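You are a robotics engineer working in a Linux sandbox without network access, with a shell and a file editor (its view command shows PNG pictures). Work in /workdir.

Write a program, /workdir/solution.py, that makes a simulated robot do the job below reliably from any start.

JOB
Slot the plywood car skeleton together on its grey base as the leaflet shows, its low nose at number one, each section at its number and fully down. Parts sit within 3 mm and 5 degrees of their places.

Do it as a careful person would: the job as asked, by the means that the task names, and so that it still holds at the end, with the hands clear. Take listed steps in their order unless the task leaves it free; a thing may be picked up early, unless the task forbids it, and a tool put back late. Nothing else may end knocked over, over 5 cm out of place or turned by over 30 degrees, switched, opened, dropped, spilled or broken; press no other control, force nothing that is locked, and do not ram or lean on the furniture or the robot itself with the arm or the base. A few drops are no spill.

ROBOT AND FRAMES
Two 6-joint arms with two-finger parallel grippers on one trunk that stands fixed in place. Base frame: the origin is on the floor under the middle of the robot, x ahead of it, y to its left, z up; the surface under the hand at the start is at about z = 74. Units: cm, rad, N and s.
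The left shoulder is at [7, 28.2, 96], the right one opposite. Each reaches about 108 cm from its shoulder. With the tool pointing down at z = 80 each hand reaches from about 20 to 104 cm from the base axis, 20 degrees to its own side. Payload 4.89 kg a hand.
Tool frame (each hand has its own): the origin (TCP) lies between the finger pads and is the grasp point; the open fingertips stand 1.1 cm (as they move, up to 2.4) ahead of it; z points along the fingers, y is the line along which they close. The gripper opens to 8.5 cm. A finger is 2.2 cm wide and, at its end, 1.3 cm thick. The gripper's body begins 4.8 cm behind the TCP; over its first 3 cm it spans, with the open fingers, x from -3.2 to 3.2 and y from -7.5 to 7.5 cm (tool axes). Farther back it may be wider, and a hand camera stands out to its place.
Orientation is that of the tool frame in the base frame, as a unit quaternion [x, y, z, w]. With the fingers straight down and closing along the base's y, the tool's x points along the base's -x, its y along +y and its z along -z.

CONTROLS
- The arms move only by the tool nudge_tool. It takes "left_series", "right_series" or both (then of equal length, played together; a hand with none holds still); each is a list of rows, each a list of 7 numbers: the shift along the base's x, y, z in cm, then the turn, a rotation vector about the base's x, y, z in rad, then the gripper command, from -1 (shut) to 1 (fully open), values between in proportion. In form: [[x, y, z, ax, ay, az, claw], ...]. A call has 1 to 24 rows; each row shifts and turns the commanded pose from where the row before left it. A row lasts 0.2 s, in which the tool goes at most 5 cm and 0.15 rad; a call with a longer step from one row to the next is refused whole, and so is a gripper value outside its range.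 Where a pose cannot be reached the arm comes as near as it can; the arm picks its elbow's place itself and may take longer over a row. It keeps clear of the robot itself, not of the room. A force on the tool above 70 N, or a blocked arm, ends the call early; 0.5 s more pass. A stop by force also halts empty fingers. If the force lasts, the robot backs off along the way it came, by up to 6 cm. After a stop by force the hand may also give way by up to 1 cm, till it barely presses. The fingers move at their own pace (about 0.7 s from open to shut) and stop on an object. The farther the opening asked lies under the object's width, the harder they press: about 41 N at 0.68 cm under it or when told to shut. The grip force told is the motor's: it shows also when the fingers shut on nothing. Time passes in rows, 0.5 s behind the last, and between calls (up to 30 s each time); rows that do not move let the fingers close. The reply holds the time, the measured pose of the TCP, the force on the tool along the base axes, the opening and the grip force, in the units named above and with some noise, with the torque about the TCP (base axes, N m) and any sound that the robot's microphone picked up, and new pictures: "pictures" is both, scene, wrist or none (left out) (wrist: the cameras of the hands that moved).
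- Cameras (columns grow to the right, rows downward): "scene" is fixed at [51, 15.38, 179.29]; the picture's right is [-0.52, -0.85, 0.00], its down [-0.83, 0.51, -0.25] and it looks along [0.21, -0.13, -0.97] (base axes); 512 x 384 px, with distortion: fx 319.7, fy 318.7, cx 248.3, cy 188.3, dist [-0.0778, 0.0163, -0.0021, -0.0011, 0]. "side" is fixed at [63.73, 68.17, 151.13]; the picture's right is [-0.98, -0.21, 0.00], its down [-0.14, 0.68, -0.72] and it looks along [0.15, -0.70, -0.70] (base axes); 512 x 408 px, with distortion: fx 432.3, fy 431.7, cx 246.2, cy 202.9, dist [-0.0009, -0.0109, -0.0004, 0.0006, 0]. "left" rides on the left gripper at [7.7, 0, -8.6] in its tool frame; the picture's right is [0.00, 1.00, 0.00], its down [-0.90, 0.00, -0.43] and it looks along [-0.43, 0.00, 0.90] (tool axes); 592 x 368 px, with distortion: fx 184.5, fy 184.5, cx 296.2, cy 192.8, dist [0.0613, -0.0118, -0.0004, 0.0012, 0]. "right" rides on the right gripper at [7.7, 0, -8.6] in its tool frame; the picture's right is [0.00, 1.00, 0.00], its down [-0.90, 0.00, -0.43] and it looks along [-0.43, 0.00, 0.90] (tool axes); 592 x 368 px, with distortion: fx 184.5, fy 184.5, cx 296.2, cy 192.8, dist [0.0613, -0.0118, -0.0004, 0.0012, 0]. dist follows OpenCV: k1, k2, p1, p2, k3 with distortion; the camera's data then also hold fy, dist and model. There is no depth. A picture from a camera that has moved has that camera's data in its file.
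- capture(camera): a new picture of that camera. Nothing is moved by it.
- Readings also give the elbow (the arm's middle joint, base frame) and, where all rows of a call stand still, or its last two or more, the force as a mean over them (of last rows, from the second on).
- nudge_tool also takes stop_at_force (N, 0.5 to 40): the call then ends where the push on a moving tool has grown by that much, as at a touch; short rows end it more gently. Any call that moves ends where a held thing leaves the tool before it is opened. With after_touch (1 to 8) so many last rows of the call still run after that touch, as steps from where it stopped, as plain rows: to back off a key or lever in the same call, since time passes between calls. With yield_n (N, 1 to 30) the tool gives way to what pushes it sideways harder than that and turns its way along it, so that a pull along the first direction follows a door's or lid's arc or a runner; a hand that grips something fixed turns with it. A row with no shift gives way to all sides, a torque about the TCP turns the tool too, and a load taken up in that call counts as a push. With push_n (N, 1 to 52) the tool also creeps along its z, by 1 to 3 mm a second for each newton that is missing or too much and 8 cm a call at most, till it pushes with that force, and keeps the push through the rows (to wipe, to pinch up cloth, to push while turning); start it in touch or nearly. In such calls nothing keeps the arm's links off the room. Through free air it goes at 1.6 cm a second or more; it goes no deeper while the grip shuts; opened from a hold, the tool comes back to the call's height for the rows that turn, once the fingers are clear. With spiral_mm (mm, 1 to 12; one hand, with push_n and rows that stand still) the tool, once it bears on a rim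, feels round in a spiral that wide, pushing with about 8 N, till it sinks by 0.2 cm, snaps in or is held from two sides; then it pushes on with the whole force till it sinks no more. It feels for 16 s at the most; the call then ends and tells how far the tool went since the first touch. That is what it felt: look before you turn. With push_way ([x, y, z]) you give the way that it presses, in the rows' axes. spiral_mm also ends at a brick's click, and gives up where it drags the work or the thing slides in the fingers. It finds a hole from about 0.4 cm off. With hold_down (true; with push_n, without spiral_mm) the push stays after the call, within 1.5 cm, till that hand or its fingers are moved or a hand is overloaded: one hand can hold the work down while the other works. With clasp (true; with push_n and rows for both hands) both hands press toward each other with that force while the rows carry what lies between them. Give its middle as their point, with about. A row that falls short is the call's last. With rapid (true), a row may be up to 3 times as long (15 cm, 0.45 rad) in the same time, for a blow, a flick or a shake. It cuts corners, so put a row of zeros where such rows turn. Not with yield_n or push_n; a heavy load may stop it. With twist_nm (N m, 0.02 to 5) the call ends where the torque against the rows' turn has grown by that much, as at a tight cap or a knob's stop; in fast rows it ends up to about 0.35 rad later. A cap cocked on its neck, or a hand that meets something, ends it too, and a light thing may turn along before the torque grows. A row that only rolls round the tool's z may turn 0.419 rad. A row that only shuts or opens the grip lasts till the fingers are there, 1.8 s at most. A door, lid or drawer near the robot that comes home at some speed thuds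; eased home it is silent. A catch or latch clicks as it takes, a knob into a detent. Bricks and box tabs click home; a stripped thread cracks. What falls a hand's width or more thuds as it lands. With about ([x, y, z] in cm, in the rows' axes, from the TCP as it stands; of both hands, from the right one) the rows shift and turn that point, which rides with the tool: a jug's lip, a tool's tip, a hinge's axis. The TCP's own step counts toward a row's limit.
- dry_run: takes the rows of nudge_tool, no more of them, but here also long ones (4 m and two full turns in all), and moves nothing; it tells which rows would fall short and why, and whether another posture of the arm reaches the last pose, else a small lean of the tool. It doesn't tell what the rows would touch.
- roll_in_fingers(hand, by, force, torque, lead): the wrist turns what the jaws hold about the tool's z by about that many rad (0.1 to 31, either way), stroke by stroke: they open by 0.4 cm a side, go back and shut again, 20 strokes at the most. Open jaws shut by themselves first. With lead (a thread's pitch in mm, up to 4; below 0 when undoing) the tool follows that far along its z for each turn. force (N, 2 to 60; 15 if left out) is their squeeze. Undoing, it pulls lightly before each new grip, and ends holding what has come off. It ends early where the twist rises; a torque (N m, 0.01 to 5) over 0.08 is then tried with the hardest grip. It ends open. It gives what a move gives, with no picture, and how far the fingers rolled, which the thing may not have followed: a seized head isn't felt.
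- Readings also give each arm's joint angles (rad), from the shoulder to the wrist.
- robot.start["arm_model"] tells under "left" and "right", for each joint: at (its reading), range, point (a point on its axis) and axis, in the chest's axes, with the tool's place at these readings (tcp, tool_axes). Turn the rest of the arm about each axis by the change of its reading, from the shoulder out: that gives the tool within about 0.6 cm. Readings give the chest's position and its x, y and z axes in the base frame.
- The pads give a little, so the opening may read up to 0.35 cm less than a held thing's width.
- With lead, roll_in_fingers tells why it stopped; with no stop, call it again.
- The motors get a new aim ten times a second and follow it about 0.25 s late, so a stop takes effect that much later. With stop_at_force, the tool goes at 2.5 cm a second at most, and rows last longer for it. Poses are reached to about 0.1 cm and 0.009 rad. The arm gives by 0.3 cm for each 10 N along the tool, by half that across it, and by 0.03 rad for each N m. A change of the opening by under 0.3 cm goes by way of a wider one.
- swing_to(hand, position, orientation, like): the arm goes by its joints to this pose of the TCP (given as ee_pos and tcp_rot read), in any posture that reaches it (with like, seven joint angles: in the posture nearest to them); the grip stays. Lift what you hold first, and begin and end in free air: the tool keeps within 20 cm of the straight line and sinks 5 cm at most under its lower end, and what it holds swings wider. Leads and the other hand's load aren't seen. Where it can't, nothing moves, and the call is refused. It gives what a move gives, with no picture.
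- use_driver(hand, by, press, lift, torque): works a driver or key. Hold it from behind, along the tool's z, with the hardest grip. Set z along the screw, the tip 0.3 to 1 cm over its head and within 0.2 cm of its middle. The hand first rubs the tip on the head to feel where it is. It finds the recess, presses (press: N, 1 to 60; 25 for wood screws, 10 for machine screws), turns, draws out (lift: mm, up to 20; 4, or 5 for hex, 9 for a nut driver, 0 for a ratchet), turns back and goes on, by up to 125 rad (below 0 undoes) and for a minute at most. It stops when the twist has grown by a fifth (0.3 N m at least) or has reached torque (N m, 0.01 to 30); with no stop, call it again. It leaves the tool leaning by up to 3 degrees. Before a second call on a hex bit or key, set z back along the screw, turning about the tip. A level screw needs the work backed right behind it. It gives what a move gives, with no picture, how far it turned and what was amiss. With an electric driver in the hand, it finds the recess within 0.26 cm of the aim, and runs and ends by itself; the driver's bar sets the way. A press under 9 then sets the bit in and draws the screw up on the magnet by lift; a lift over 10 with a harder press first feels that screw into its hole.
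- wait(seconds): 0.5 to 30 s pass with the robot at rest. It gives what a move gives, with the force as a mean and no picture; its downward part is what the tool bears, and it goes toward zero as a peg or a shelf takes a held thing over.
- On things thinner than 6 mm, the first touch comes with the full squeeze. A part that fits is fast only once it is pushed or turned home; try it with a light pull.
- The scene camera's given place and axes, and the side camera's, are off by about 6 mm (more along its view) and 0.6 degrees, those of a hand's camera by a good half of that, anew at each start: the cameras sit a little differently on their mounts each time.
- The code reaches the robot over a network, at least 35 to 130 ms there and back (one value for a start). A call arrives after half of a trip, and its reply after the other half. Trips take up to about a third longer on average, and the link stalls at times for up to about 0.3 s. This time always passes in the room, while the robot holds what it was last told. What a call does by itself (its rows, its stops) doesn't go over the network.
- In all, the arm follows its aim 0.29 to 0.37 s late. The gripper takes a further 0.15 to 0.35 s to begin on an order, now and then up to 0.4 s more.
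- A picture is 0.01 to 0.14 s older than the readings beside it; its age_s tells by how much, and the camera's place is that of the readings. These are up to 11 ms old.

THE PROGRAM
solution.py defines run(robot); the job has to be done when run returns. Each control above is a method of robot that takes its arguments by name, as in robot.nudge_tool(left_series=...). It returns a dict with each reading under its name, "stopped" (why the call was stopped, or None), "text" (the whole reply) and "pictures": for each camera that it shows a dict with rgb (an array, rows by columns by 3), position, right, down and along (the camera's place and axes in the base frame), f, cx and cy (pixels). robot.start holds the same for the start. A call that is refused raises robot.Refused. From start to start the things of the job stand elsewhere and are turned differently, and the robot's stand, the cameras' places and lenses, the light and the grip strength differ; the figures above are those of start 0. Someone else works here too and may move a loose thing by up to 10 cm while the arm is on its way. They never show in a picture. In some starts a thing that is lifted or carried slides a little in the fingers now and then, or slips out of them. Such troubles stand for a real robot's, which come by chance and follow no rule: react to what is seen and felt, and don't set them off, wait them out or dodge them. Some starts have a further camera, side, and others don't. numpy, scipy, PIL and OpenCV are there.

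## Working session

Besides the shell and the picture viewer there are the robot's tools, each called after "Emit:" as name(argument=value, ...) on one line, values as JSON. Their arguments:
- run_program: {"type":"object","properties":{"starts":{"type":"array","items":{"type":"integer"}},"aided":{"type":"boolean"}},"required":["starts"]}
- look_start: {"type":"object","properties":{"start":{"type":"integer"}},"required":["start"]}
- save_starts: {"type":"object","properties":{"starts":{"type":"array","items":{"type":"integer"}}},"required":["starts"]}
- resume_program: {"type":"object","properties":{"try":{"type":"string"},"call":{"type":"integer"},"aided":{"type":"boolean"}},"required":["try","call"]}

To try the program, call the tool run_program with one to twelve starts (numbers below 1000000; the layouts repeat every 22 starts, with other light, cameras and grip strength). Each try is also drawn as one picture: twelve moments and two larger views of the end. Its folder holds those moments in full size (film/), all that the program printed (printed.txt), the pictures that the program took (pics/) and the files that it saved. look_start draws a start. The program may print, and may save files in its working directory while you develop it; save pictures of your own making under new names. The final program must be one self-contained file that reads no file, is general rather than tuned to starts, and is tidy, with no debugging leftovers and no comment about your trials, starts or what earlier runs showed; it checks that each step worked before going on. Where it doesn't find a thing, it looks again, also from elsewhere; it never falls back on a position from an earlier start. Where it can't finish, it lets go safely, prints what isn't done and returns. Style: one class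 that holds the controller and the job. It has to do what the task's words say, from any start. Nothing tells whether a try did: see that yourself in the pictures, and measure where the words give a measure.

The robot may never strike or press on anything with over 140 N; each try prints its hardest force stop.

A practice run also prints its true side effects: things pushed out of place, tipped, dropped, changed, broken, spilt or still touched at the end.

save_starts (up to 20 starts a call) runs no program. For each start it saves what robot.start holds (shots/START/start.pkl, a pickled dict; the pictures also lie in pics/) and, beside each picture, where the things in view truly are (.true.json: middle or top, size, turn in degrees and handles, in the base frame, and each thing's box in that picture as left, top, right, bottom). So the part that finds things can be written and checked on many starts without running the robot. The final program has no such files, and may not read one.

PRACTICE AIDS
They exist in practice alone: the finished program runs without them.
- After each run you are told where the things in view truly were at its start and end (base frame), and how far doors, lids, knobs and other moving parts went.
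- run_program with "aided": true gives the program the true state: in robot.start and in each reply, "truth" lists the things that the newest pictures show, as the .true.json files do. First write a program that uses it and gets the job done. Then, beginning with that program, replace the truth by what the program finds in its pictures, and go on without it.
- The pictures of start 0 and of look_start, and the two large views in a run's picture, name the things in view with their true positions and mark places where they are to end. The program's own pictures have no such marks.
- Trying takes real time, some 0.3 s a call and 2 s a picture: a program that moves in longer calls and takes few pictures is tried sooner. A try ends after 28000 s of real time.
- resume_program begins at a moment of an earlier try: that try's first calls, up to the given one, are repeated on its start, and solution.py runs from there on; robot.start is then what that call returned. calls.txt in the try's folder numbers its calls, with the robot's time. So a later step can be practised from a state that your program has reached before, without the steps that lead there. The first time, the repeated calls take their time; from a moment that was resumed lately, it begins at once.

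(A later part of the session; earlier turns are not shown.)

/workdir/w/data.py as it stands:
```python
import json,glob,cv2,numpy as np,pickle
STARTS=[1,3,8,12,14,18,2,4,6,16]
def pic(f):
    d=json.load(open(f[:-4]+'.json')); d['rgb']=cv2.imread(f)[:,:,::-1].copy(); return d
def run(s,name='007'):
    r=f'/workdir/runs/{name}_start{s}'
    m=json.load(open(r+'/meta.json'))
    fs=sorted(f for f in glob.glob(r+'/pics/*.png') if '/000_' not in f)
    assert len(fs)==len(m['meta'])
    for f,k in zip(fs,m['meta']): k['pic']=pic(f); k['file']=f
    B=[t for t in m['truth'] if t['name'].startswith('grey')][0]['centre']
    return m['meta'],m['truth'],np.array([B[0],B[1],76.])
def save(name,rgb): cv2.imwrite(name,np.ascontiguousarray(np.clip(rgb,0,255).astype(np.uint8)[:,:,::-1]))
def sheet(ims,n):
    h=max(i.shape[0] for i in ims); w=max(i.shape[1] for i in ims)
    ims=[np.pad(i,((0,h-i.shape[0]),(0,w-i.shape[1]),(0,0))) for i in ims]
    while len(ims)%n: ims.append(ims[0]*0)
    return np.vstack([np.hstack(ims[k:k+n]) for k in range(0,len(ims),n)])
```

```bash
cd /workdir && sed -n '/def place_wheel/,/^    def [a-z_]*(/p' src/h_job.py | head -120; cat src/d_wheel.py
```

```text
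    def place_wheel(self, pocket):
        """Carries a wheel low round the car to a pocket, or to a relay if it cannot be set in as it is held."""
        seats = self.kit @ [pocket.seat, *RELAYS]
        if self.holder():
            self.slide(self.holder(), WHEEL_HEADROOM * UP, 0.5, stop_at_force=15)
            self.watch_wheel(self.holder(), 1.5, 0.4)
        else:
            self.take_wheel(seats)
        hand = self.holder()
        wheel = self.loads[hand]
        goal = plan_seating(self.arms[hand], self.surroundings(), seats, inv(wheel.held), self.opening(hand))[1]
        if goal is None:
            raise RuntimeError("it cannot be set in as it is held")
        here = self.pose(hand) @ wheel.held
        beside = carry(inv(self.kit), here[:3, 3])[1] - CROSSING_Y
        if beside > 0 and (abs(goal[0, 3] - here[0, 3]) > 4 or norm(rotvec(goal @ inv(here))) > 0.4):
            self.haul(hand, shift(*-beside * self.kit[:3, 1]) @ here, WHEEL_HEADROOM)
        self.haul(hand, goal, WHEEL_HEADROOM)
        self.settle(hand, self.raised(hand, goal @ inv(wheel.held), WHEEL_HEADROOM), wheel.held[:3, 3], 0.3)
        if self.lower(hand, shift(z=1.2) @ goal @ inv(wheel.held), wheel.held[:3, 3], 12.0) > 0.4:
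            raise RuntimeError("it met something on its way down")
        self.watch_wheel(hand, 0.6, 0.7)
        self.settle(hand, shift(z=1.2) @ goal @ inv(wheel.held), wheel.held[:3, 3], 0.1)
        if self.feel_down(hand, goal, 0.0) > 0.25:
            raise RuntimeError("it did not go down")
        self.release(hand, self.opening(hand) + WHEEL_PLAY, 4.0 * UP)
        pocket.placed = is_seated(self.sight_wheel(hand, goal, 0.6), seats[0])
        if not pocket.placed:
            raise RuntimeError("it does not sit in its pocket")

    # the whole

    def attempt(self, step, *arguments):


# -------------------------------------------------------------------- wheels

RADIUS, HALF_TREAD, FILLET, HUB, HUB_FACE = 2.7, 0.7, 0.25, 1.81, 0.7
AXLE = np.array([0.0, 1.0, 0.0])
WHEEL_RIM = RADIUS * circle(12)[:, [0, 2, 1]]
# Where a wheel is stood when it has to be gripped anew. The first place is in reach of both hands.
RELAYS = [shift(x, y, z + RADIUS) @ LENGTHWISE for x, y, z in ((-7.6, 0, 0), (7, -25, BOARD), (15, -25, BOARD))]
# Wheels are turned and taken from one side of the car to the other behind its tail.
CROSSING_Y = -23.0


def make_pocket(x, y):
    name = f"the {'far' if x > CAR_X else 'near'} {'front' if y > 0 else 'rear'} wheel"
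    return SimpleNamespace(name=name, seat=shift(x, y, RADIUS) @ LENGTHWISE, placed=False, setbacks=[])


def support(place):
    """The height of what lies under places of the kit frame."""
    flat = np.asarray(place)[..., :2]
    on_board = ((flat > BOARD_CORNERS[0]) & (flat < BOARD_CORNERS[1])).all(-1)
    return np.where((np.abs(flat) < BASE_HALF).all(-1), 0.0, np.where(on_board, BOARD, TABLE))


def wheel_rims(eye, count):
    """Spokes' directions, and for each eye the face (1 or -1) whose rim is the outline there."""
    spokes = circle(count)[:, [0, 2, 1]]
    near = np.where(eye[..., 1:2] > 0, 1.0, -1.0)
    return spokes, near, np.where(eye @ spokes.T > RADIUS, -near, near)


def wheel_outline(eye):
    """The dark tyre with its rounded rims against the surroundings, and the light hub inside it."""
    spokes, near, face = wheel_rims(eye, 48)
    hub = edge_points(HUB * spokes + HUB_FACE * near * AXLE, np.cross(spokes, AXLE), spokes, -WOOD)
    if abs(eye[1]) < HALF_TREAD:
        facing = spokes @ eye > RADIUS
        spokes, face = np.concatenate([spokes, spokes[facing]]), np.concatenate([face, -face[facing]])
    along, sides = np.cross(spokes, AXLE), face[:, None] * AXLE
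    core = (RADIUS - FILLET) * spokes + (HALF_TREAD - FILLET) * sides
    outward = unit(np.cross(along, core - eye))
    outward *= np.sign(np.sum(outward * (spokes + sides), 1, keepdims=True))
    tyre = edge_points(core + FILLET * outward, along, outward, (1, 1, 1))
    return np.concatenate([tyre, hub]) if abs(eye[1]) - HALF_TREAD > 0.12 * norm(eye) else tyre


def wheel_scores(views, poses):
    """How much the views show a wheel at each pose, from about -1 to 1."""
    axes, centres = poses[:, :3, :3], poses[:, :3, 3]
    total, weights = np.zeros(len(poses)), np.full(len(poses), 0.3)
    for view in views:
        eye = view.pose[:3, 3]
        used = look_up(view, centres)[1]
        if not used.any():
            continue
        local = np.einsum("nji,nj->ni", axes[used], eye - centres[used])
        spokes, near, face = wheel_rims(local, 10)
        sides = face[..., None] * AXLE
        rings = np.array([(RADIUS - 0.45) * spokes + 0.3 * sides, (RADIUS + 0.5) * spokes + 1.2 * sides,
                          1.0 * spokes + HALF_TREAD * near[..., None] * AXLE])
        (tyre, around, hub), shown = look_up(view, rings @ axes[used].transpose(0, 2, 1) + centres[used, None])
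        dark = np.log(tyre[..., 0] + 10)
        outline = np.clip((np.log(around[..., 0] + 10) - dark) / 0.5, -1, 1).mean(1)
        middle = np.clip((hub[..., 0] - hub[..., 2] - tyre[..., 0] + tyre[..., 2]) / 30, -1, 1).mean(1)
        facing = np.clip(2 * np.abs(unit(local)[:, 1]) - 0.4, 0, 1)
        brown = np.clip((tyre[..., 0] - tyre[..., 2]) / (tyre[..., 0] + 10) / 0.4, 0, 1).mean(1)
        weight = shown.all((0, 2)) * np.clip(view.focal[0] / norm(local, axis=1) / 4, 0, 1.5)
        total[used] += weight * ((outline + facing * middle) / (1 + facing) - 0.5 * brown)
        weights[used] += weight
    return total / weights


def spot_wheels(views, kit):
    """Poses of what may be standing or lying wheels on the table, from their dark tyres."""
    grid = lattice(*(np.arange(low, high, 0.5) for low, high in WORKSPACE.T))
    grid[..., 2] = support(grid)
    standing = [shift(z=RADIUS) @ turn("z", yaw) for yaw in range(0, 180, 15)]
    wheels = []
    for stances, tyre in ((standing, [(0, 0, 2 * RADIUS - 0.5)]),
                          ([shift(z=HALF_TREAD) @ turn("x", 90)], 2.25 * circle(6) + 1.2 * UP)):
        points, total, weights = carry(kit, grid[:, :, None] + tyre), 0.0, 0.3
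        for view in views:
            colours, shown = look_up(view, points)
            darkness = np.clip(np.log(np.percentile(view.image[::4, ::4, 0], 80) / (colours[..., 0] + 1)), 0, 1.5)
            total, weights = total + np.sum(darkness * shown, -1), weights + shown.sum(-1)
        darkness = total / weights
        dark = (darkness > 0.4) & (darkness > 0.75 * cv2.dilate(darkness, np.ones((7, 7))))
        places = grid[dark][np.argsort(-darkness[dark])[:4000]]
        poses = (kit @ np.reshape([shift(*place) for place in places], (-1, 1, 4, 4)) @ stances).reshape(-1, 4, 4)
        scores = wheel_scores(views, poses)
        for _ in range(24):
            if scores.max(initial=0) > 0.15:
                wheels.append(poses[scores.argmax()])
                scores[norm(poses[:, :2, 3] - wheels[-1][:2, 3], axis=1) < 1.5] = 0
    return wheels


def spot_hubs(view, kit):
    """Poses of what may be wheels in any stance, from the ovals of wood that their hubs make in a view."""
    rays, guesses = pixel_rays(view), []
    for warmth in (15, 30, 50):
        labels = label(view.image[..., 0] - view.image[..., 2] > warmth)[0]
        for patch in (rays[box][labels[box] == index] for index, box in enumerate(find_objects(labels), 1)):
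            if 25 < len(patch) < 4000:
                spreads, axes = np.linalg.eigh(np.cov(patch.T))
                ray, facing = unit(patch.mean(0)), np.sqrt(abs(spreads[1] / spreads[2]))
                hub = view.pose[:3, 3] + ray * HUB / (2 * np.sqrt(spreads[2]))
                for side in (1, -1) if -5 < hub[2] - kit[2, 3] < 9 and facing > 0.15 else ():
                    axle = unit(side * np.sqrt(1 - facing ** 2) * axes[:, 1] - facing * ray)
                    guesses.append(frame_at(hub - HUB_FACE * axle, axes[:, 2], axle, np.cross(axes[:, 2], axle)))
    return [pose for pose, share in (fit_wheel([view], guess, 1.0, 1.0, 0.3) for guess in guesses) if share > 0.6]


def fit_wheel(views, guess, slack, rise, tilt):
    """A wheel's pose fitted to the views, and the share of its outline that fits where they show it.

    slack, rise and tilt are how far the guess may be off on the level, in height and in slope.
    """
    def pose(params):
        return shift(*params[:3]) @ spun(guess, params[3:] - (params[3:] @ guess[:3, 1]) * guess[:3, 1])

    params, shares = fit_edges(views, wheel_outline, lambda params, view: inv(view.pose) @ pose(params),
                               (slack, slack, rise, tilt, tilt, 0.3), (slack, 0.6, 0.4, 0.3, 0.2))
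    shown = np.array([look_up(view, carry(pose(params), WHEEL_RIM))[1].mean() for view in views])
    return pose(params), shares @ shown / max(shown.sum(), 0.15 * len(views))


def is_lying(wheel):
    return abs(wheel[2, 1]) > 0.7


def could_rest(wheel):
    """Whether a wheel at this pose in the kit frame is over the table, and neither sunk in it nor afloat."""
    slope = abs(wheel[2, 1])
    gap = wheel[2, 3] - RADIUS * np.sqrt(abs(1 - slope ** 2)) - HALF_TREAD * slope - support(wheel[:3, 3])
    return -0.5 - 1.2 * slope < gap < 2.8 and (np.clip(wheel[:2, 3], *WORKSPACE) == wheel[:2, 3]).all()


def is_seated(wheel, seat):
    return norm((wheel - seat)[:3, 3]) < TOLERANCE and norm(np.cross(wheel[:3, 1], seat[:3, 1])) < np.radians(5)
```

```bash
cd /workdir && cat w/rundata.py w/env.py; grep -n -i "wheel" runs/036_start116/log.txt | cut -c1-220 | sed -n 1,60p; ls runs/036_start116/pics | head -100 | tr '\n' ' '
```

```text
from env import *
import pickle
def load_run(r,lo=0,hi=1e9):
    r='/workdir/runs/'+r; st=SimpleNamespace(**pickle.load(open(r+'/state.pkl','rb')))
    fs=[f for f in sorted(glob.glob(r+'/pics/*.png'),key=lambda f:int(f.split('/')[-1].split('_')[0])) if '/000_' not in f]; V=[]
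    for f,(n,c,o) in zip(fs,st.views):
        assert c in f
        if not lo<=n<=hi: continue
        v=make_view(c,pic(f),o); v.pose=v.pose@st.mounts.get(c,np.eye(4)); v.n=n; v.file=f; V.append(v)
    st.views=V; return st
import sys,glob,time; sys.path.insert(0,'/workdir/w')
from data import *
for _f in sorted(glob.glob('/workdir/src/[a-y]_*.py')): exec(compile(open(_f).read(),_f,'exec'))
np.set_printoptions(precision=3,suppress=True,linewidth=170)
def mv(k):
    c=k['cam']; return make_view(c,k['pic'],k['hands'][c][1] if c in HANDS else None)
from data import run
57:== find_wheels
58:   fit_wheel  share 0.84 moved [ 0.4  -0.12  0.06] [ 0.69 -0.    1.23]  at [ -7.58 -23.51   1.56] x[0.96, 0.28, 0.0] y[-0.28, 0.96, 0.01] z[0.0, -0.01, 1.0]
59:   fit_wheel  share 0.89 moved [0.27 0.03 0.  ] [ 0.07 -0.    2.81]  at [ 16.04 -24.73   1.5 ] x[0.21, 0.98, 0.0] y[-0.98, 0.21, 0.0] z[0.0, -0.0, 1.0]
60:   fit_wheel  share 0.83 moved [-0.01 -0.39  0.05] [ 0.38 -0.    4.11]  at [ 22.38 -27.41   1.55] x[-0.33, 0.94, 0.0] y[-0.94, -0.33, 0.01] z[0.01, 0.0, 1.0]
61:   fit_wheel  share 0.9 moved [-0.35 -0.01 -0.45] [-0.34  0.    0.07]  at [  3.15 -35.55  -1.31] x[1.0, 0.0, 0.0] y[-0.0, 0.01, 1.0] z[-0.0, -1.0, 0.01]
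62:   fit_wheel  share 0.9 moved [ 0.15 -0.    1.05] [-0.33  0.    0.07]  at [  3.15 -35.55  -1.3 ] x[1.0, 0.0, 0.0] y[-0.0, 0.01, 1.0] z[-0.0, -1.0, 0.01]
63:   fit_wheel  share 0.84 moved [ 0.01  0.05 -0.01] [0.   0.   0.42]  at [ -7.58 -23.51   1.55] x[0.83, 0.24, 0.5] y[-0.28, 0.96, 0.01] z[-0.48, -0.15, 0.86]
64:   fit_wheel  share 0.83 moved [0.02 0.11 0.03] [-0.23  0.    0.33]  at [ -7.58 -23.51   1.55] x[0.86, 0.24, 0.45] y[-0.28, 0.96, 0.01] z[-0.43, -0.14, 0.89]
65:   fit_wheel  share 0.83 moved [0.01 0.12 0.04] [-0.38 -0.    0.41]  at [ -7.59 -23.51   1.56] x[0.88, 0.25, 0.41] y[-0.28, 0.96, 0.01] z[-0.39, -0.12, 0.91]
66:   fit_wheel  share 0.9 moved [-0.05 -0.02  0.1 ] [ 0.07 -0.    0.56]  at [  3.14 -35.55  -1.3 ] x[-0.82, -0.57, 0.0] y[-0.0, 0.01, 1.0] z[-0.57, 0.82, -0.01]
67:   fit_wheel  share 0.88 moved [-0.02 -0.52  0.29] [-0.22 -0.    2.59]  at [ 16.04 -24.73   1.5 ] x[-0.16, -0.73, 0.67] y[-0.98, 0.21, 0.0] z[-0.14, -0.65, -0.74]
68:   fit_wheel  share 0.84 moved [-0.05  0.14 -0.12] [ 0.76 -0.    0.18]  at [ -7.58 -23.51   1.56] x[-0.95, -0.27, -0.14] y[-0.28, 0.96, 0.01] z[0.13, 0.05, -0.99]
69:   fit_wheel  share 0.88 moved [-0.03  0.5  -0.64] [ 0.25 -0.    1.52]  at [ 16.04 -24.73   1.5 ] x[-0.14, -0.65, 0.75] y[-0.98, 0.21, 0.0] z[-0.16, -0.73, -0.66]
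70:   fit_wheel  share 0.84 moved [-0.11  0.62 -0.59] [-1.51  0.   -1.59]  at [ -7.59 -23.51   1.56] x[-0.91, -0.27, 0.33] y[-0.28, 0.96, 0.01] z[-0.32, -0.08, -0.94]
71:   fit_wheel  share 0.83 moved [ 0.05  0.11 -0.19] [0.23 0.   0.56]  at [ -7.59 -23.51   1.56] x[-0.94, -0.27, 0.22] y[-0.28, 0.96, 0.01] z[-0.22, -0.05, -0.97]
72:   fit_wheel  share 0.9 moved [ 0.03 -0.32 -0.51] [ 1.33 -0.    1.05]  at [  3.15 -35.54  -1.3 ] x[-0.95, -0.3, -0.0] y[-0.0, 0.0, 1.0] z[-0.3, 0.95, -0.0]
73:   fit_wheel  share 0.84 moved [ 0.05  0.16 -0.25] [0.51 0.   0.4 ]  at [ -7.59 -23.51   1.56] x[-0.93, -0.27, 0.24] y[-0.28, 0.96, 0.01] z[-0.24, -0.06, -0.97]
74:   fit_wheel  share 0.9 moved [0.04 0.15 0.16] [0.23 0.   0.53]  at [  3.14 -35.55  -1.3 ] x[-0.95, -0.31, -0.0] y[-0.0, 0.0, 1.0] z[-0.31, 0.95, -0.01]
75:   fit_wheel  share 0.83 moved [ 0.02 -0.51  0.58] [-0.91  0.    1.13]  at [ -7.59 -23.51   1.56] x[-0.84, -0.25, 0.48] y[-0.28, 0.96, 0.01] z[-0.46, -0.12, -0.88]
76:   fit_wheel  share 0.84 moved [0.01 0.12 0.09] [-0.79 -0.    0.62]  at [ -7.58 -23.51   1.55] x[0.85, 0.24, 0.47] y[-0.28, 0.96, 0.01] z[-0.45, -0.14, 0.88]
77:   fit_wheel  share 0.83 moved [0.   0.22 0.15] [-1.33 -0.    0.38]  at [ -7.59 -23.51   1.56] x[0.88, 0.25, 0.41] y[-0.28, 0.96, 0.01] z[-0.39, -0.12, 0.91]
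78:   fit_wheel  share 0.9 moved [-0.06 -0.8  -2.21] [2.65 0.   0.26]  at [  3.14 -35.54  -1.3 ] x[-0.84, -0.55, 0.0] y[0.0, 0.0, 1.0] z[-0.55, 0.84, -0.0]
79:   fit_wheel  share 0.84 moved [-0.02  0.36  0.23] [-2.08  0.    0.13]  at [ -7.59 -23.51   1.56] x[0.91, 0.26, 0.31] y[-0.28, 0.96, 0.01] z[-0.3, -0.1, 0.95]
80:   fit_wheel  share 0.84 moved [-0.01  0.32  0.21] [-1.68 -0.    0.14]  at [ -7.59 -23.51   1.55] x[0.91, 0.26, 0.33] y[-0.28, 0.96, 0.01] z[-0.31, -0.1, 0.94]
81:   fit_wheel  share 0.9 moved [-0.02  0.04  0.13] [0.25 0.   0.02]  at [  3.14 -35.55  -1.3 ] x[-0.84, -0.55, 0.0] y[-0.0, 0.0, 1.0] z[-0.55, 0.84, -0.0]
82:   fit_wheel  share 0.89 moved [-0.    0.17 -0.08] [1.98 0.   1.57]  at [ 16.04 -24.73   1.5 ] x[-0.16, -0.75, 0.64] y[-0.98, 0.21, 0.0] z[-0.14, -0.62, -0.77]
83:   fit_wheel  share 0.88 moved [-0.01 -0.24  0.38] [-0.54  0.    1.24]  at [ 16.04 -24.73   1.51] x[-0.14, -0.67, 0.73] y[-0.98, 0.21, 0.0] z[-0.16, -0.71, -0.69]
84:   fit_wheel  share 0.89 moved [ 0.    0.33 -0.35] [ 0.61 -0.    0.17]  at [ 16.04 -24.73   1.5 ] x[-0.15, -0.69, 0.71] y[-0.98, 0.21, 0.0] z[-0.15, -0.69, -0.71]
85:   fit_wheel  share 0.84 moved [-0.01  0.68  1.75] [-1.63  0.    0.14]  at [ 22.39 -27.41   1.53] x[-0.17, 0.48, -0.86] y[-0.95, -0.33, 0.01] z[-0.28, 0.82, 0.51]
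86:   fit_wheel  share 0.9 moved [ 0.03 -1.29  0.73] [-3.79  0.   -0.19]  at [  3.14 -35.54  -1.3 ] x[0.67, 0.74, -0.0] y[0.0, 0.0, 1.0] z[0.74, -0.67, 0.0]
87:   fit_wheel  share 0.9 moved [ 0.02 -0.41 -0.19] [0.51 0.   0.99]  at [  3.15 -35.55  -1.3 ] x[-0.61, -0.79, 0.0] y[-0.0, 0.01, 1.0] z[-0.79, 0.61, -0.01]
88:   fit_wheel  share 0.9 moved [ 0.   -0.26 -0.07] [-2.73  0.    0.19]  at [  3.15 -35.55  -1.3 ] x[-0.61, -0.79, 0.0] y[-0.0, 0.01, 1.0] z[-0.79, 0.61, -0.01]
89:   fit_wheel  share 0.89 moved [ 0.   -0.05 -0.01] [-1.03  0.    0.39]  at [  3.15 -35.55  -1.3 ] x[-0.59, -0.81, 0.0] y[-0.0, 0.01, 1.0] z[-0.81, 0.59, -0.0]
90:   fit_wheel  share 0.9 moved [-0.   -0.01  0.03] [-3.5   0.   -0.05]  at [  3.15 -35.55  -1.3 ] x[-0.58, -0.81, 0.0] y[-0.0, 0.01, 1.0] z[-0.81, 0.58, -0.01]
91:   fit_wheel  share 0.89 moved [ 0.06  0.82 -0.97] [ 4.06 -0.   -1.48]  at [ 16.04 -24.73   1.5 ] x[-0.21, -0.95, -0.23] y[-0.98, 0.21, 0.0] z[0.05, 0.23, -0.97]
92:   fit_wheel  share 0.89 moved [ 0.01  0.12 -0.41] [ 1.49 -0.    0.03]  at [ 16.04 -24.73   1.5 ] x[-0.21, -0.98, -0.06] y[-0.98, 0.21, 0.0] z[0.01, 0.06, -1.0]
93:   fit_wheel  share 0.9 moved [-0.11 -0.98 -0.56] [ 4.18  0.   -2.22]  at [  3.14 -35.55  -1.3 ] x[0.95, 0.31, 0.0] y[-0.0, 0.01, 1.0] z[0.31, -0.95, 0.01]
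94:   fit_wheel  share 0.89 moved [-0.16 -0.74 -0.31] [ 0.1   0.   -4.36]  at [  3.15 -35.55  -1.3 ] x[0.97, 0.26, 0.0] y[-0.0, 0.01, 1.0] z[0.26, -0.97, 0.01]
95:   fit_wheel  share 0.9 moved [-0.03 -0.32 -0.15] [ 0.93  0.   -1.6 ]  at [  3.15 -35.55  -1.3 ] x[0.93, 0.36, 0.0] y[-0.0, 0.01, 1.0] z[0.36, -0.93, 0.01]
96:   fit_wheel  share 0.9 moved [-0.03 -0.27 -0.1 ] [-0.42 -0.   -1.72]  at [  3.15 -35.55  -1.3 ] x[0.94, 0.34, 0.0] y[-0.0, 0.01, 1.0] z[0.34, -0.94, 0.01]
97:   fit_wheel  share 0.84 moved [ 0.01 -0.06 -0.06] [-0.83  0.    1.28]  at [ -7.58 -23.51   1.55] x[-0.92, -0.27, 0.29] y[0.28, -0.96, -0.01] z[0.29, 0.07, 0.96]
98:   fit_wheel  share 0.89 moved [ 0.   -0.05 -0.02] [ 0.15  0.   -0.77]  at [  3.14 -35.55  -1.3 ] x[0.92, 0.4, -0.0] y[-0.0, 0.01, 1.0] z[0.4, -0.92, 0.01]
99:   fit_wheel  share 0.9 moved [ 0.01 -0.01  0.01] [-1.03  0.   -0.64]  at [  3.14 -35.55  -1.3 ] x[0.92, 0.4, -0.0] y[-0.0, 0.01, 1.0] z[0.4, -0.92, 0.01]
100:   fit_wheel  share 0.85 moved [-0.02  1.11  1.49] [-3.7  -0.    0.66]  at [ 22.39 -27.41   1.52] x[-0.29, 0.83, 0.48] y[-0.94, -0.33, 0.0] z[0.16, -0.45, 0.88]
202:== find_wheels
203:   fit_wheel  share 0.99 moved [-0.02  0.01 -0.01] [ 0.32 -0.    0.42]  at [  3.13 -35.55  -1.29] x[0.88, 0.48, 0.01] y[-0.01, -0.0, 1.0] z[0.48, -0.88, 0.0]
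204:   fit_wheel  share 0.87 moved [-0.    0.02  0.01] [ 0.21  0.   -0.38]  at [ 16.02 -24.73   1.52] x[0.22, 0.98, -0.0] y[-0.98, 0.22, 0.01] z[0.01, -0.0, 1.0]
205:   fit_wheel  share 0.85 moved [ 0.01 -0.01 -0.03] [-0.3   0.    0.33]  at [ 22.4  -27.4    1.49] x[-0.33, 0.94, 0.0] y[-0.94, -0.33, -0.0] z[-0.0, -0.0, 1.0]
206:   fit_wheel  share 0.86 moved [ 0.03  0.   -0.01] [ 0.37 -0.   -0.16]  at [ -7.61 -23.52   1.55] x[-0.96, -0.28, 0.0] y[0.28, -0.96, -0.01] z[0.0, -0.0, 1.0]
207:   fit_wheel  share 0.86 moved [-0.12  0.01  0.05] [ 0.27 -0.    1.01]  at [ -7.61 -23.52   1.55] x[0.96, 0.28, 0.0] y[-0.28, 0.96, 0.0] z[0.0, -0.0, 1.0]
208:   fit_wheel  share 0.87 moved [-0.21 -0.08  0.02] [0.41 0.   2.36]  at [ 16.02 -24.73   1.52] x[0.22, 0.98, 0.0] y[-0.98, 0.22, 0.01] z[0.01, -0.0, 1.0]
209:   fit_wheel  share 0.85 moved [-0.01 -0.41 -0.01] [-0.07 -0.    4.45]  at [ 22.4  -27.4    1.49] x[-0.33, 0.94, -0.0] y[-0.94, -0.33, -0.0] z[-0.0, -0.0, 1.0]
210:   fit_wheel  share 0.99 moved [0.13 0.01 0.05] [0.12 0.   0.41]  at [  3.13 -35.55  -1.29] x[1.0, -0.0, 0.01] y[-0.01, -0.0, 1.0] z[0.0, -1.0, -0.0]
211:   fit_wheel  share 0.99 moved [-0.   -0.51 -0.54] [ 2.25 -0.    0.44]  at [  3.13 -35.55  -1.29] x[-0.98, 0.18, -0.01] y[-0.01, -0.0, 1.0] z[0.18, 0.98, 0.0]
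212:   fit_wheel  share 0.99 moved [ 0.01 -0.22 -0.23] [ 1.11 -0.    0.24]  at [  3.13 -35.55  -1.29] x[-0.99, 0.16, -0.01] y[-0.01, -0.0, 1.0] z[0.16, 0.99, 0.0]
213:   fit_wheel  share 0.99 moved [0.02 0.06 0.05] [-0.11 -0.    0.16]  at [  3.13 -35.55  -1.29] x[-0.99, 0.13, -0.01] y[-0.01, -0.0, 1.0] z[0.13, 0.99, 0.0]
214:   fit_wheel  share 0.86 moved [ 0.    0.41 -0.83] [ 1.91 -0.    0.3 ]  at [ 16.02 -24.73   1.51] x[-0.19, -0.88, 0.44] y[-0.98, 0.22, 0.01] z[-0.1, -0.43, -0.9]
215:   fit_wheel  share 0.99 moved [ 0.01 -0.22  0.21] [-0.84 -0.    0.65]  at [  3.13 -35.55  -1.29] x[0.75, -0.66, 0.0] y[-0.01, -0.0, 1.0] z[-0.66, -0.75, -0.01]
216:   fit_wheel  share 0.99 moved [ 0.01 -0.09  0.08] [-0.41 -0.    0.34]  at [  3.13 -35.55  -1.29] x[0.74, -0.68, 0.0] y[-0.01, -0.0, 1.0] z[-0.68, -0.74, -0.01]
217:   fit_wheel  share 0.98 moved [ 0.01 -0.01  0.  ] [-0.16 -0.    0.09]  at [  3.13 -35.55  -1.29] x[0.72, -0.69, 0.0] y[-0.01, -0.0, 1.0] z[-0.69, -0.72, -0.01]
000_left.json 000_left.png 000_right.json 000_right.png 000_scene.json 000_scene.png 000_side.json 000_side.png 003_scene.json 003_scene.png 005_left.json 005_left.png 008_left.json 008_left.png 010_left.json 010_left.png 013_left.json 013_left.png 015_left.json 015_left.png 017_left.json 017_left.png 020_left.json 020_left.png 024_right.json 024_right.png 026_right.json 026_right.png 029_right.json 029_right.png 031_right.json 031_right.png 034_right.json 034_right.png 036_right.json 036_right.png 038_right.json 038_right.png 041_right.json 041_right.png 044_right.json 044_right.png 047_left.json 047_left.png 056_right.json 056_right.png 059_right.json 059_right.png 072_left.json 072_left.png 073_right.json 073_right.png 077_left.json 077_left.png 088_right.json 088_right.png 090_right.json 090_right.png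 106_left.json 106_left.png 107_right.json 107_right.png 112_right.json 112_right.png 114_right.json 114_right.png 116_right.json 116_right.png 119_right.json 119_right.png 121_right.json 121_right.png 123_right.json 123_right.png 127_left.json 127_left.png 129_left.json 129_left.png 131_left.json 131_left.png 134_left.json 134_left.png 136_left.json 136_left.png 146_left.json 146_left.png 155_left.json 155_left.png 160_right.json 160_right.png 162_right.json 162_right.png 174_right.json 174_right.png 183_right.json 183_right.png 188_right.json 188_right.png 190_right.json 190_right.png 
```

```bash
cd /workdir && sed -n 1,330p src/h_job.py
```

```text
# ------------------------------------------------------------------- the job

SAFE_LEVEL, HEADROOM, WHEEL_HEADROOM = 13.8, 2.0, 1.4
MOST_SETBACKS, MOST_STEPS = 12, 100
STILL = np.zeros(6)

# A lookout is the place of a hand's camera in the kit frame, with the tool's yaw and pitch.
BASE_LOOKOUTS = {hand: [((-2, 26 * side, 22), -90 * side, 40), ((-3, 11 * side, 24), -90 * side, 0),
                        ((-8, 6 * side, 22), 0, 0), ((-4, -5 * side, 23), 90 * side, 0), ((-22, 0, 18), 0, 40)]
                 for hand, side in SIDE.items()}
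CAR_LOOKOUTS = [lookout for side in (1, -1) for lookout in (
    ((-20, 9 * side, 20), 0, 35), ((6, 10 * side, 27), 0, 0), ((19, 19 * side, 23), -130 * side, 0))]
RACK_LOOKOUTS = [((7, 42, 22), -90, 15), ((-6, 29, 26), 0, 10)]
WHEEL_LOOKOUTS = [((-4, 0, 23), 0, 40), ((-8, -28, 30), 0, 5), ((6, -26, 28), 0, 20), ((8, -48, 28), 90, 20)]
SPARE_LOOKOUTS = RACK_LOOKOUTS + [((18, 22, 28), 0, 10), ((18, -8, 28), 0, 10)]
# The yaw, elevation and pitch from which a lost plate is looked for, at first and after that.
BEARINGS = ([(-105, 55, 30), (-55, 50, 35), (0, 85, 0), (0, 48, 37), (55, 50, 35), (105, 55, 30)],
            [(-150, 68, 0), (-80, 38, 45), (80, 38, 45), (150, 68, 0)])


class SkeletonBuilder:
    """Drives both arms and builds the car. A step that goes wrong raises RuntimeError and is tried anew."""

    def __init__(self, robot):
        self.robot, self.readings = robot, robot.start
        chest = np.array(robot.start["chest position"])
        self.arms = {hand: arm_geometry(robot.start["arm_model"][hand], chest) for hand in HANDS}
        self.gapes, self.loads = dict.fromkeys(HANDS, FULL_OPENING), dict.fromkeys(HANDS)
        self.kit, self.mounts = shift(75, 0, BASE_TOP), {}
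        self.profiles = [make_profile("the far side profile", 1), make_profile("the near side profile", -1)]
        self.sections = [make_section(number) for number in range(1, len(SECTIONS) + 1)]
        self.pockets = [make_pocket(x, y) for x, y in POCKETS]
        self.loose_wheels, self.tried_grips, self.in_doubt, self.stuck = [], [], False, False

    # moving

    def pose(self, hand):
        pose = shift(*self.readings[hand + "_ee_pos"])
        pose[:3, :3] = Rotation.from_quat(self.readings[hand + "_tcp_rot"]).as_matrix()
        return pose

    def opening(self, hand):
        return self.readings[hand + "_opening"]

    def holder(self):
        """The hand that holds something, if any."""
        return next((hand for hand in HANDS if self.loads[hand]), None)

    def shut_on_nothing(self, hand):
        """Whether the fingers have closed farther than they would on what they were to hold."""
        return self.opening(hand) < self.gapes[hand] + (SQUEEZE / 2 if self.gapes[hand] else HALF_PLY)

    def check_loads(self):
        for hand, load in self.loads.items():
            if load and self.shut_on_nothing(hand):
                load.pose, self.loads[hand] = self.pose(hand) @ load.held, None
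                self.set_fingers(hand, self.gapes[hand] + SQUEEZE + 2 * HALF_PLY)
                raise RuntimeError("it slipped out of the fingers")

    def play(self, hand, steps, **guard):
        """Runs steps (a shift and a turn each) and tells whether they ended at a touch."""
        claw = 2 * self.gapes[hand] / FULL_OPENING - 1
        rows = [np.append(np.round(step, 4), claw).tolist() for step in steps]
        for start in range(0, len(rows), 24):
            self.readings = self.robot.nudge_tool(**{hand + "_series": rows[start:start + 24]}, **guard)
            stopped = self.readings["stopped"]
            if stopped and "as much as was asked" not in stopped:
                self.readings = self.robot.wait(seconds=1.5)
                self.check_loads()
                raise RuntimeError(stopped)
            self.check_loads()
            if stopped:
                return True
        return False

    def follow(self, hand, poses, **guard):
        """Takes a hand through poses, and tells whether that ended at a touch."""
        return any(self.play(hand, steps_through([self.pose(hand)] + poses[start:start + 22]) + [STILL], **guard)
                   for start in range(0, len(poses), 22))

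    def slide(self, hand, way, pace=1.0, **guard):
        """Shifts a hand without turning it, and tells whether that ended at a touch."""
        count = int(norm(way) / pace) + 1
        return self.play(hand, [np.append(np.divide(way, count), np.zeros(3))] * count, **guard)

    def set_fingers(self, hand, gape):
        if gape != self.gapes[hand]:
            self.gapes[hand] = np.clip(gape, 0.0, FULL_OPENING)
            self.play(hand, [STILL])

    def raised(self, hand, pose, headroom=HEADROOM):
        """The pose lifted until an empty hand clears everything on the table, and a loaded one what lies under it."""
        arm, load = self.arms[hand], self.loads[hand]
        for _ in range(2):
            if load:
                cloud = np.r_[arm_cloud(arm, pose, self.opening(hand)), outline_cloud(load, pose @ load.held)]
                lift = headroom + max(overlap(solid, cloud) for solid in self.surroundings(load))
            else:
                cloud = arm_cloud(arm, pose, self.gapes[hand])
                lift = self.kit[2, 3] + SAFE_LEVEL - np.min(cloud[:, 2] - cloud[:, 3])
            pose = within_reach(arm, shift(z=max(lift, 0.0)) @ pose)
        return pose

    def travel(self, hand, target, gape=FULL_OPENING):
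        """Takes an empty hand up, and over everything on the table to a pose at or above the target."""
        arm, start = self.arms[hand], self.pose(hand)
        top = self.raised(hand, start)
        way = climb(arm, start, start[2, 3], top[2, 3])
        if gape != self.gapes[hand]:
            if top[2, 3] > start[2, 3] + 0.5:
                self.follow(hand, way)
            way, self.gapes[hand] = [], gape
        way += [self.raised(hand, pose) for pose in between(arm, top, self.raised(hand, target), 4.5, 0.14)]
        self.follow(hand, way)

    def haul(self, hand, goal, least=HEADROOM):
        """Carries a load gently to its goal or over it, no higher than it must; after a touch it goes on higher up."""
        for headroom in (least, least + 5):
            arm, start, held = self.arms[hand], self.pose(hand), self.loads[hand].held
            here, there = (inv(self.kit) @ (start @ held, goal))[:, 1, 3]
            course = dogleg(arm, start, held, goal, self.kit[:3, 1], max(here - max(there, RACK_FRONT), 0))
            needed = maximum_filter1d([self.raised(hand, pose, headroom)[2, 3] for pose in course], 9)
            heights = np.minimum(np.maximum.accumulate(needed), np.maximum.accumulate(needed[::-1])[::-1])
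            course, heights = course[:-1:2] + course[-1:], [start[2, 3], *heights[:-1:2], heights[-1]]
            way = [step for leg in zip(course, heights, heights[1:]) for step in climb(arm, *leg)]
            if not self.follow(hand, way, stop_at_force=5):
                return
            self.in_doubt = True
            touched = np.argmin(norm(way - self.pose(hand), axis=(1, 2)))
            self.follow(hand, [way[max(touched - 1, 0)]])
        raise RuntimeError("it met something on its way")

    def park(self, hand):
        if norm(self.pose(hand) - parked(hand)) > 1.0 and not self.loads[hand]:
            self.travel(hand, parked(hand))

    def make_room(self, hand, poses):
        """Parks the other hand unless it is well clear of the poses on its own side."""
        ends = (0, 0, 0), (0, 0, -24)
        idle = np.max(SIDE[hand] * carry(self.pose(OTHER[hand]), ends)[:, 1])
        if min(np.min(SIDE[hand] * carry(pose, ends)[:, 1]) for pose in poses) < idle + 13:
            self.park(OTHER[hand])

    def settle(self, hand, target, point, tolerance=0.07):
        """Brings the hand to a pose nearby, minding most where a point of the tool frame ends."""
        for _ in range(3):
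            if norm(rotvec(target @ inv(self.pose(hand)))) < 0.011:
                break
            self.follow(hand, between(self.arms[hand], self.pose(hand), target, 1.0, 0.05))
        for _ in range(4):
            miss = carry(target, point) - carry(self.pose(hand), point)
            if norm(miss[:2]) < tolerance and abs(miss[2]) < 0.2 + tolerance or self.slide(hand, miss, stop_at_force=5):
                break

    def lower(self, hand, target, point, stride=8.0, pace=0.5, way=UP):
        """Goes down to a pose in stages, the last against a way, or until it touches; returns the height left."""
        def miss(pose):
            return carry(pose, point) - carry(self.pose(hand), point)

        for left in [*np.arange(STANDOFF, -miss(target)[2] - 0.8, stride)[::-1], 0.0, 0.0]:
            stage = within_reach(self.arms[hand], shift(*left * UP + min(left, STANDOFF) * (way - UP)) @ target)
            if self.slide(hand, miss(stage), pace, stop_at_force=5) or miss(target)[2] > -0.3:
                break
            if left == STANDOFF and not self.loads[hand]:
                self.settle(hand, stage, point, 0.17)
        return -miss(target)[2]

    def feel_down(self, hand, goal, height):
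        """Eases a load down to a height over its goal, giving way to what it meets; returns the height left."""
        point, way = self.loads[hand].held[:3, 3], np.zeros(3)
        for _ in range(18):
            left = carry(self.pose(hand), point)[2] - goal[2, 3] - height
            if left < 0.06:
                break
            way[2] = -min(0.3, left)
            self.play(hand, [np.append(way, np.zeros(3)), STILL, STILL])
            force = np.array(self.readings[hand + "_mean force"])
            torque = 100 * np.array(self.readings[hand + "_ft_torque"])
            tipping = (torque - np.cross(self.pose(hand)[:3, :3] @ point, force)) @ goal[:3, 1]
            way = np.clip(0.04 * np.sign(force) * np.maximum(np.abs(force) - 0.4, 0), -0.12, 0.12)
            if force[2] > 10:
                break
            if abs(tipping) > 27:
                self.slide(hand, way * (1, 1, 0) + 0.1 * np.sign(tipping) * goal[:3, 0] + 0.3 * UP)
                way = np.zeros(3)
        return carry(self.pose(hand), point)[2] - goal[2, 3] - height

    def shut_on(self, hand, thing, target, hold):
        """Shuts the fingers at a target; if they close on about the hold's width, the thing becomes the hand's load."""
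        self.set_fingers(hand, hold.width - SQUEEZE)
        if not self.shut_on_nothing(hand) and self.opening(hand) < hold.gape - 0.35:
            thing.held = shift(*(inv(self.pose(hand)) @ target)[:3, 3] * (1, 0, 1)) @ inv(hold.grip)
            self.loads[hand] = thing
        return self.loads[hand] is thing

    def lift(self, hand, target, hold):
        """Lifts what was gripped at a target till it hangs square between the pads, or lowers it again; tells which."""
        for _ in range(3):
            if self.slide(hand, STANDOFF * UP, 0.5, stop_at_force=15):
                break
            if self.opening(hand) < hold.width + 0.2:
                return True
        self.lower(hand, target, (0, 0, 0))
        return False

    def grasp(self, hand, thing, target, hold):
        """Lowers the open fingers over a thing, shuts them on it and lifts it a little."""
        way = way_out(target)
        if self.lower(hand, target, (0, 0, fingertips(hold.width)), way=way) > 0.4:
            trouble = "the fingers met something on their way down"
        elif not self.shut_on(hand, thing, target, hold):
            trouble = "the fingers did not close on it"
        elif not self.lift(hand, target, hold):
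            trouble = "it did not come free"
        else:
            return
        self.release(hand, hold.gape, STANDOFF * way)
        raise RuntimeError(trouble)

    def release(self, hand, gape, way):
        self.loads[hand] = None
        self.set_fingers(hand, gape)
        self.slide(hand, way, 1.5)

    def put_back(self):
        """Sets down what a hand still holds: in a vacant holder if the grip allows, else where it came from."""
        if hand := self.holder():
            load = self.loads[hand]
            if (stand := self.suitable(load, self.vacant(load))) is not None:
                load.pose, load.home = stand, inv(self.kit) @ stand
            target, point = load.pose @ inv(load.held), load.held[:3, 3]
            self.park(OTHER[hand])
            self.haul(hand, load.pose)
            self.settle(hand, self.raised(hand, target), point)
            self.lower(hand, target, point)
            self.release(hand, self.opening(hand) + LETTING_GO, STANDOFF * way_out(target))

    # looking

    def look(self, camera):
        picture = self.robot.capture(camera=camera)["pictures"][camera]
        view = make_view(camera, picture, self.opening(camera) if camera in HANDS else None)
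        view.pose = view.pose @ self.mounts.get(camera, np.eye(4))
        return view

    def look_from(self, hand, lookouts):
        views = []
        for lookout in lookouts:
            self.park(OTHER[hand])
            self.travel(hand, self.kit @ tool_pose(*lookout))
            views.append(self.look(hand))
        return views

    def look_around(self, lookouts):
        """Views from the lookouts, each taken by the hand that reaches it best."""
        def viewer(lookout):
            return max(HANDS, key=lambda hand: posture(self.arms[hand], self.kit @ tool_pose(*lookout))[0])

        hands = sorted(HANDS, key=lambda hand: -norm(self.pose(hand) - parked(hand)))
        return [view for hand in hands
                for view in self.look_from(hand, [each for each in lookouts if viewer(each) == hand])]

    def resting(self, without=None):
        return [plate for plate in self.profiles + self.sections if plate.resting and plate is not without]

    def screened(self, views, without=None):
        """The views, knowing what the plates at rest cover in them."""
        return [veiled(view, self.resting(without)) for view in views]

    def solids(self, without=None):
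        seated = [self.kit @ pocket.seat for pocket in self.pockets if pocket.placed]
        return fixtures(self.kit) + self.resting(without) + [wheel_solid(wheel) for wheel in seated]

    def surroundings(self, without=None):
        return self.solids(without) + [wheel_solid(wheel) for wheel in self.loose_wheels]

    def find_base(self):
        """Finds the base, and with its help how each camera truly sits; returns the views taken."""
        def overviews():
            yield self.look("scene")
            for each in HANDS:
                yield from self.look_from(each, [((-15, 10 * SIDE[each], 45), 0, 0)])

        for hand in HANDS:
            self.park(hand)
        for overview in overviews():
            score, kit = match_base(overview, self.kit, 45, range(0, 360, 5), 0.6)
            if score > 0.6:
                break
        else:
            raise RuntimeError("the base was not found")
        self.kit = kit
        left = self.look_from("left", BASE_LOOKOUTS["left"][::-1] + RACK_LOOKOUTS)
        right = self.look_from("right", BASE_LOOKOUTS["right"] + WHEEL_LOOKOUTS)
        rough = match_base(left[2], self.kit, 4, range(-4, 5), 0.2)[1]
        kit, mounts, shares = calibrate(left[:5] + right[:5], rough)
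        if np.median(shares) < 0.6:
            raise RuntimeError("the base could not be measured")
        self.kit, self.mounts = kit, mounts
        return [altered(view, pose=view.pose @ mounts[view.camera]) for view in left + right]

    def follow_base(self, views):
        """Measures the base anew, since its board slides on the table when it is pushed."""
        kit = fit_base(self.screened(views), self.kit)
        for plate in self.resting():
            if plate.placed or abs(kit[2, 3] - self.kit[2, 3]) < 0.1:
                plate.pose = kit @ inv(self.kit) @ plate.pose
        self.kit = kit

    def find_wheels(self, views):
        """Finds the seated and the loose wheels; returns how many are accounted for.

        A wheel that was seen seated counts as gone only if its pocket looks empty and a loose one too many shows.
        """
        views, emptied = self.screened(views), []
        for pocket in self.pockets:
            pose, share = fit_wheel(views, self.kit @ pocket.seat, 0.6, 0.3, 0.02)
            if share > 0.43 and is_seated(pose, self.kit @ pocket.seat):
                pocket.placed = True
            elif pocket.placed:
                emptied.append((share, pocket))
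        seated = [self.kit @ pocket.seat for pocket in self.pockets if pocket.placed]
        guesses = self.loose_wheels + spot_wheels(views, self.kit)
        guesses += [hub for view in views for hub in spot_hubs(view, self.kit)]
        fits = [fit_wheel(views, guess, 1.0, 0.5, 0.08) for guess in guesses]
        wheels, surplus = [], len(seated) - len(self.pockets)
        for pose, share in sorted(fits, key=lambda fit: -fit[1]):
            fresh = all(norm((pose - other)[:3, 3]) > 1.2 for other in seated + wheels)
```

```bash
cd /workdir && grep -n -E "^== |fit_wheel|RuntimeError|did not|does not" runs/036_start116/log.txt | awk -F: '$1>330' | grep -v "share 0.[89]" | cut -c1-200 | sed -n 1,50p; cat runs/036_start116/printed.txt | head
```

```text
339:   fit_wheel  share 0.21 moved [-0.1  -0.81  0.  ] [ 0.03 -0.   -2.01]  at [-4.59 10.4   2.7 ] x[0.04, 1.0, -0.0] y[-1.0, 0.04, 0.0] z[0.0, 0.0, 1.0]
340:!! place_wheel RuntimeError('it was not where it had been')
341:== inspect
369:== find_wheels
370:   fit_wheel  share 0.65 moved [-0.05  0.1   0.11] [ 0.7  0.  -0.1]  at [ 7.3  10.45  2.81] x[0.0, 1.0, -0.0] y[-1.0, 0.0, 0.01] z[0.01, -0.0, 1.0]
373:   fit_wheel  share 0.64 moved [-0.02 -0.24 -0.23] [18.    0.   -0.26]  at [-4.44 10.41  2.73] x[-0.14, -0.98, -0.15] y[-0.75, 0.01, 0.67] z[-0.65, 0.2, -0.73]
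374:   fit_wheel  share 0.67 moved [ 0.03 -0.21  0.05] [-0.55 -0.    1.63]  at [-4.44 10.42  2.77] x[-0.12, -0.98, -0.18] y[-0.79, -0.01, 0.61] z[-0.6, 0.22, -0.77]
375:   fit_wheel  share 0.69 moved [-0.02 -0.14 -0.19] [17.2   0.   -0.33]  at [-4.44 10.41  2.74] x[-0.12, -0.98, -0.13] y[-0.75, 0.0, 0.66] z[-0.65, 0.18, -0.74]
376:   fit_wheel  share 0.66 moved [ 0.02 -0.09 -0.  ] [2.06 0.   1.25]  at [-4.44 10.42  2.77] x[-0.11, -0.98, -0.16] y[-0.79, -0.01, 0.62] z[-0.61, 0.19, -0.77]
377:   fit_wheel  share 0.69 moved [-0.   -0.04 -0.16] [16.28  0.    0.25]  at [-4.44 10.41  2.75] x[-0.11, -0.98, -0.13] y[-0.76, -0.0, 0.65] z[-0.64, 0.18, -0.75]
378:   fit_wheel  share 0.67 moved [-0.01  0.06 -0.11] [11.81 -0.   -0.38]  at [-4.44 10.42  2.75] x[-0.11, -0.98, -0.15] y[-0.77, -0.0, 0.64] z[-0.63, 0.18, -0.76]
394:   fit_wheel  share 0.66 moved [-0.01 -0.21 -0.43] [0.12 0.   0.01]  at [ 7.3  10.45  2.82] x[0.0, -0.93, 0.37] y[1.0, -0.0, -0.02] z[0.02, 0.37, 0.93]
395:   fit_wheel  share 0.67 moved [0.   0.12 0.28] [-1.27 -0.   -0.09]  at [ 7.3  10.45  2.81] x[0.0, -0.93, 0.37] y[1.0, -0.0, -0.02] z[0.02, 0.37, 0.93]
396:   fit_wheel  share 0.68 moved [ 0.01 -0.32 -0.29] [ 1.37 -0.   -0.38]  at [-4.44 10.42  2.77] x[0.59, 0.23, 0.77] y[-0.79, -0.01, 0.61] z[0.15, -0.97, 0.18]
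397:   fit_wheel  share 0.68 moved [ 0.   -0.13 -0.11] [ 0.51 -0.   -0.35]  at [-4.44 10.42  2.77] x[0.6, 0.22, 0.77] y[-0.79, -0.01, 0.61] z[0.15, -0.97, 0.17]
398:   fit_wheel  share 0.67 moved [-0.   -0.01  0.01] [-0.08  0.    0.31]  at [-4.44 10.42  2.77] x[-0.6, -0.21, -0.77] y[-0.79, -0.01, 0.61] z[-0.14, 0.98, -0.16]
400:== place_wheel the near front wheel
419:   fit_wheel  share 1.0 moved [-0.01 -0.02 -0.04] [ 0.16 -0.   -0.94]  at [-7.62 -0.03  4.  ] x[0.01, 1.0, 0.0] y[-1.0, 0.01, 0.01] z[0.01, -0.0, 1.0]
430:!! place_wheel RuntimeError('it does not sit in its pocket')
431:== inspect
459:== find_wheels
460:   fit_wheel  share 0.66 moved [-0.03  0.09  0.11] [0.28 0.   0.19]  at [ 7.31 10.47  2.81] x[-0.0, 1.0, 0.0] y[-1.0, -0.0, 0.0] z[0.0, 0.0, 1.0]
461:   fit_wheel  share 0.68 moved [ 0.02 -0.02  0.03] [-2.84 -0.    0.63]  at [-4.41 10.43  2.75] x[-0.01, 1.0, 0.01] y[-0.79, -0.01, 0.62] z[0.62, -0.0, 0.79]
464:   fit_wheel  share 0.65 moved [ 0.06 -0.35  0.26] [-18.86  -0.     2.44]  at [-4.42 10.42  2.73] x[0.18, 0.96, 0.2] y[-0.75, 0.0, 0.67] z[0.64, -0.27, 0.72]
465:   fit_wheel  share 0.65 moved [-0.03 -0.21 -0.05] [ 0.13  0.   -1.46]  at [-4.41 10.43  2.75] x[0.17, 0.96, 0.23] y[-0.79, -0.01, 0.61] z[0.59, -0.28, 0.75]
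467:   fit_wheel  share 0.63 moved [-0.04 -0.18 -0.18] [15.57  0.   -2.32]  at [-4.42 10.43  2.72] x[-0.12, -0.98, -0.14] y[-0.75, -0.0, 0.67] z[-0.65, 0.19, -0.73]
468:   fit_wheel  share 0.63 moved [ 0.02 -0.15  0.02] [0.92 0.   1.37]  at [-4.41 10.43  2.75] x[-0.12, -0.98, -0.17] y[-0.79, -0.01, 0.61] z[-0.6, 0.21, -0.77]
470:   fit_wheel  share 0.67 moved [ 0.11 -0.08  0.11] [-12.03   0.     9.56]  at [-4.42 10.43  2.74] x[0.38, 0.8, 0.46] y[-0.76, -0.0, 0.65] z[0.52, -0.59, 0.61]
471:   fit_wheel  share 0.66 moved [0.05 0.01 0.06] [-7.03  0.    5.7 ]  at [-4.41 10.43  2.75] x[0.38, 0.79, 0.48] y[-0.78, -0.01, 0.63] z[0.5, -0.61, 0.61]
472:   fit_wheel  share 0.64 moved [-0.02 -0.04  0.14] [ 1.22  0.   -0.74]  at [ 7.31 10.47  2.82] x[0.0, -1.0, -0.04] y[-1.0, -0.0, 0.01] z[-0.01, 0.04, -1.0]
473:   fit_wheel  share 0.66 moved [ 0.   -0.19 -0.41] [ 0.12  0.   -0.12]  at [ 7.31 10.47  2.82] x[0.01, -0.92, 0.39] y[1.0, 0.0, -0.01] z[0.01, 0.39, 0.92]
474:   fit_wheel  share 0.66 moved [0.   0.04 0.09] [-0.75 -0.   -0.12]  at [ 7.31 10.47  2.81] x[0.01, -0.92, 0.38] y[1.0, 0.0, -0.01] z[0.01, 0.38, 0.92]
476:   fit_wheel  share 0.66 moved [-0.04 -0.47  0.45] [-1.92 -0.   -0.09]  at [-4.41 10.43  2.75] x[-0.59, -0.25, -0.77] y[-0.79, -0.01, 0.61] z[-0.16, 0.97, -0.19]
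478:   fit_wheel  share 0.66 moved [-0.02 -0.18  0.16] [-0.75  0.    0.2 ]  at [-4.41 10.43  2.75] x[-0.59, -0.24, -0.77] y[-0.79, -0.01, 0.61] z[-0.16, 0.97, -0.19]
480:   fit_wheel  share 0.65 moved [-0.    0.01 -0.01] [0.   0.   0.39]  at [-4.41 10.43  2.75] x[-0.59, -0.24, -0.77] y[-0.79, -0.01, 0.61] z[-0.16, 0.97, -0.18]
481:== place_wheel the near front wheel
488:   fit_wheel  share 0.78 moved [ 0.01 -0.02  0.01] [-0.15  0.   -0.46]  at [-4.37 10.46  2.75] x[0.1, 0.99, 0.13] y[-0.79, 0.0, 0.62] z[0.61, -0.17, 0.78]
512:== place_wheel the near rear wheel
543:== inspect
565:== find_wheels
580:== place_plate section 1
610:== place_plate section 2
642:== place_plate section 3
674:== place_plate section 4
706:== place_plate section 5
740:== place_plate section 6
773:== place_plate section 7
809:== put_back
calls | 481 | time | 1193.3 | place_wheel ('it did not go down') | place_wheel ('it was not where it had been') | place_wheel ('it does not sit in its pocket')
```

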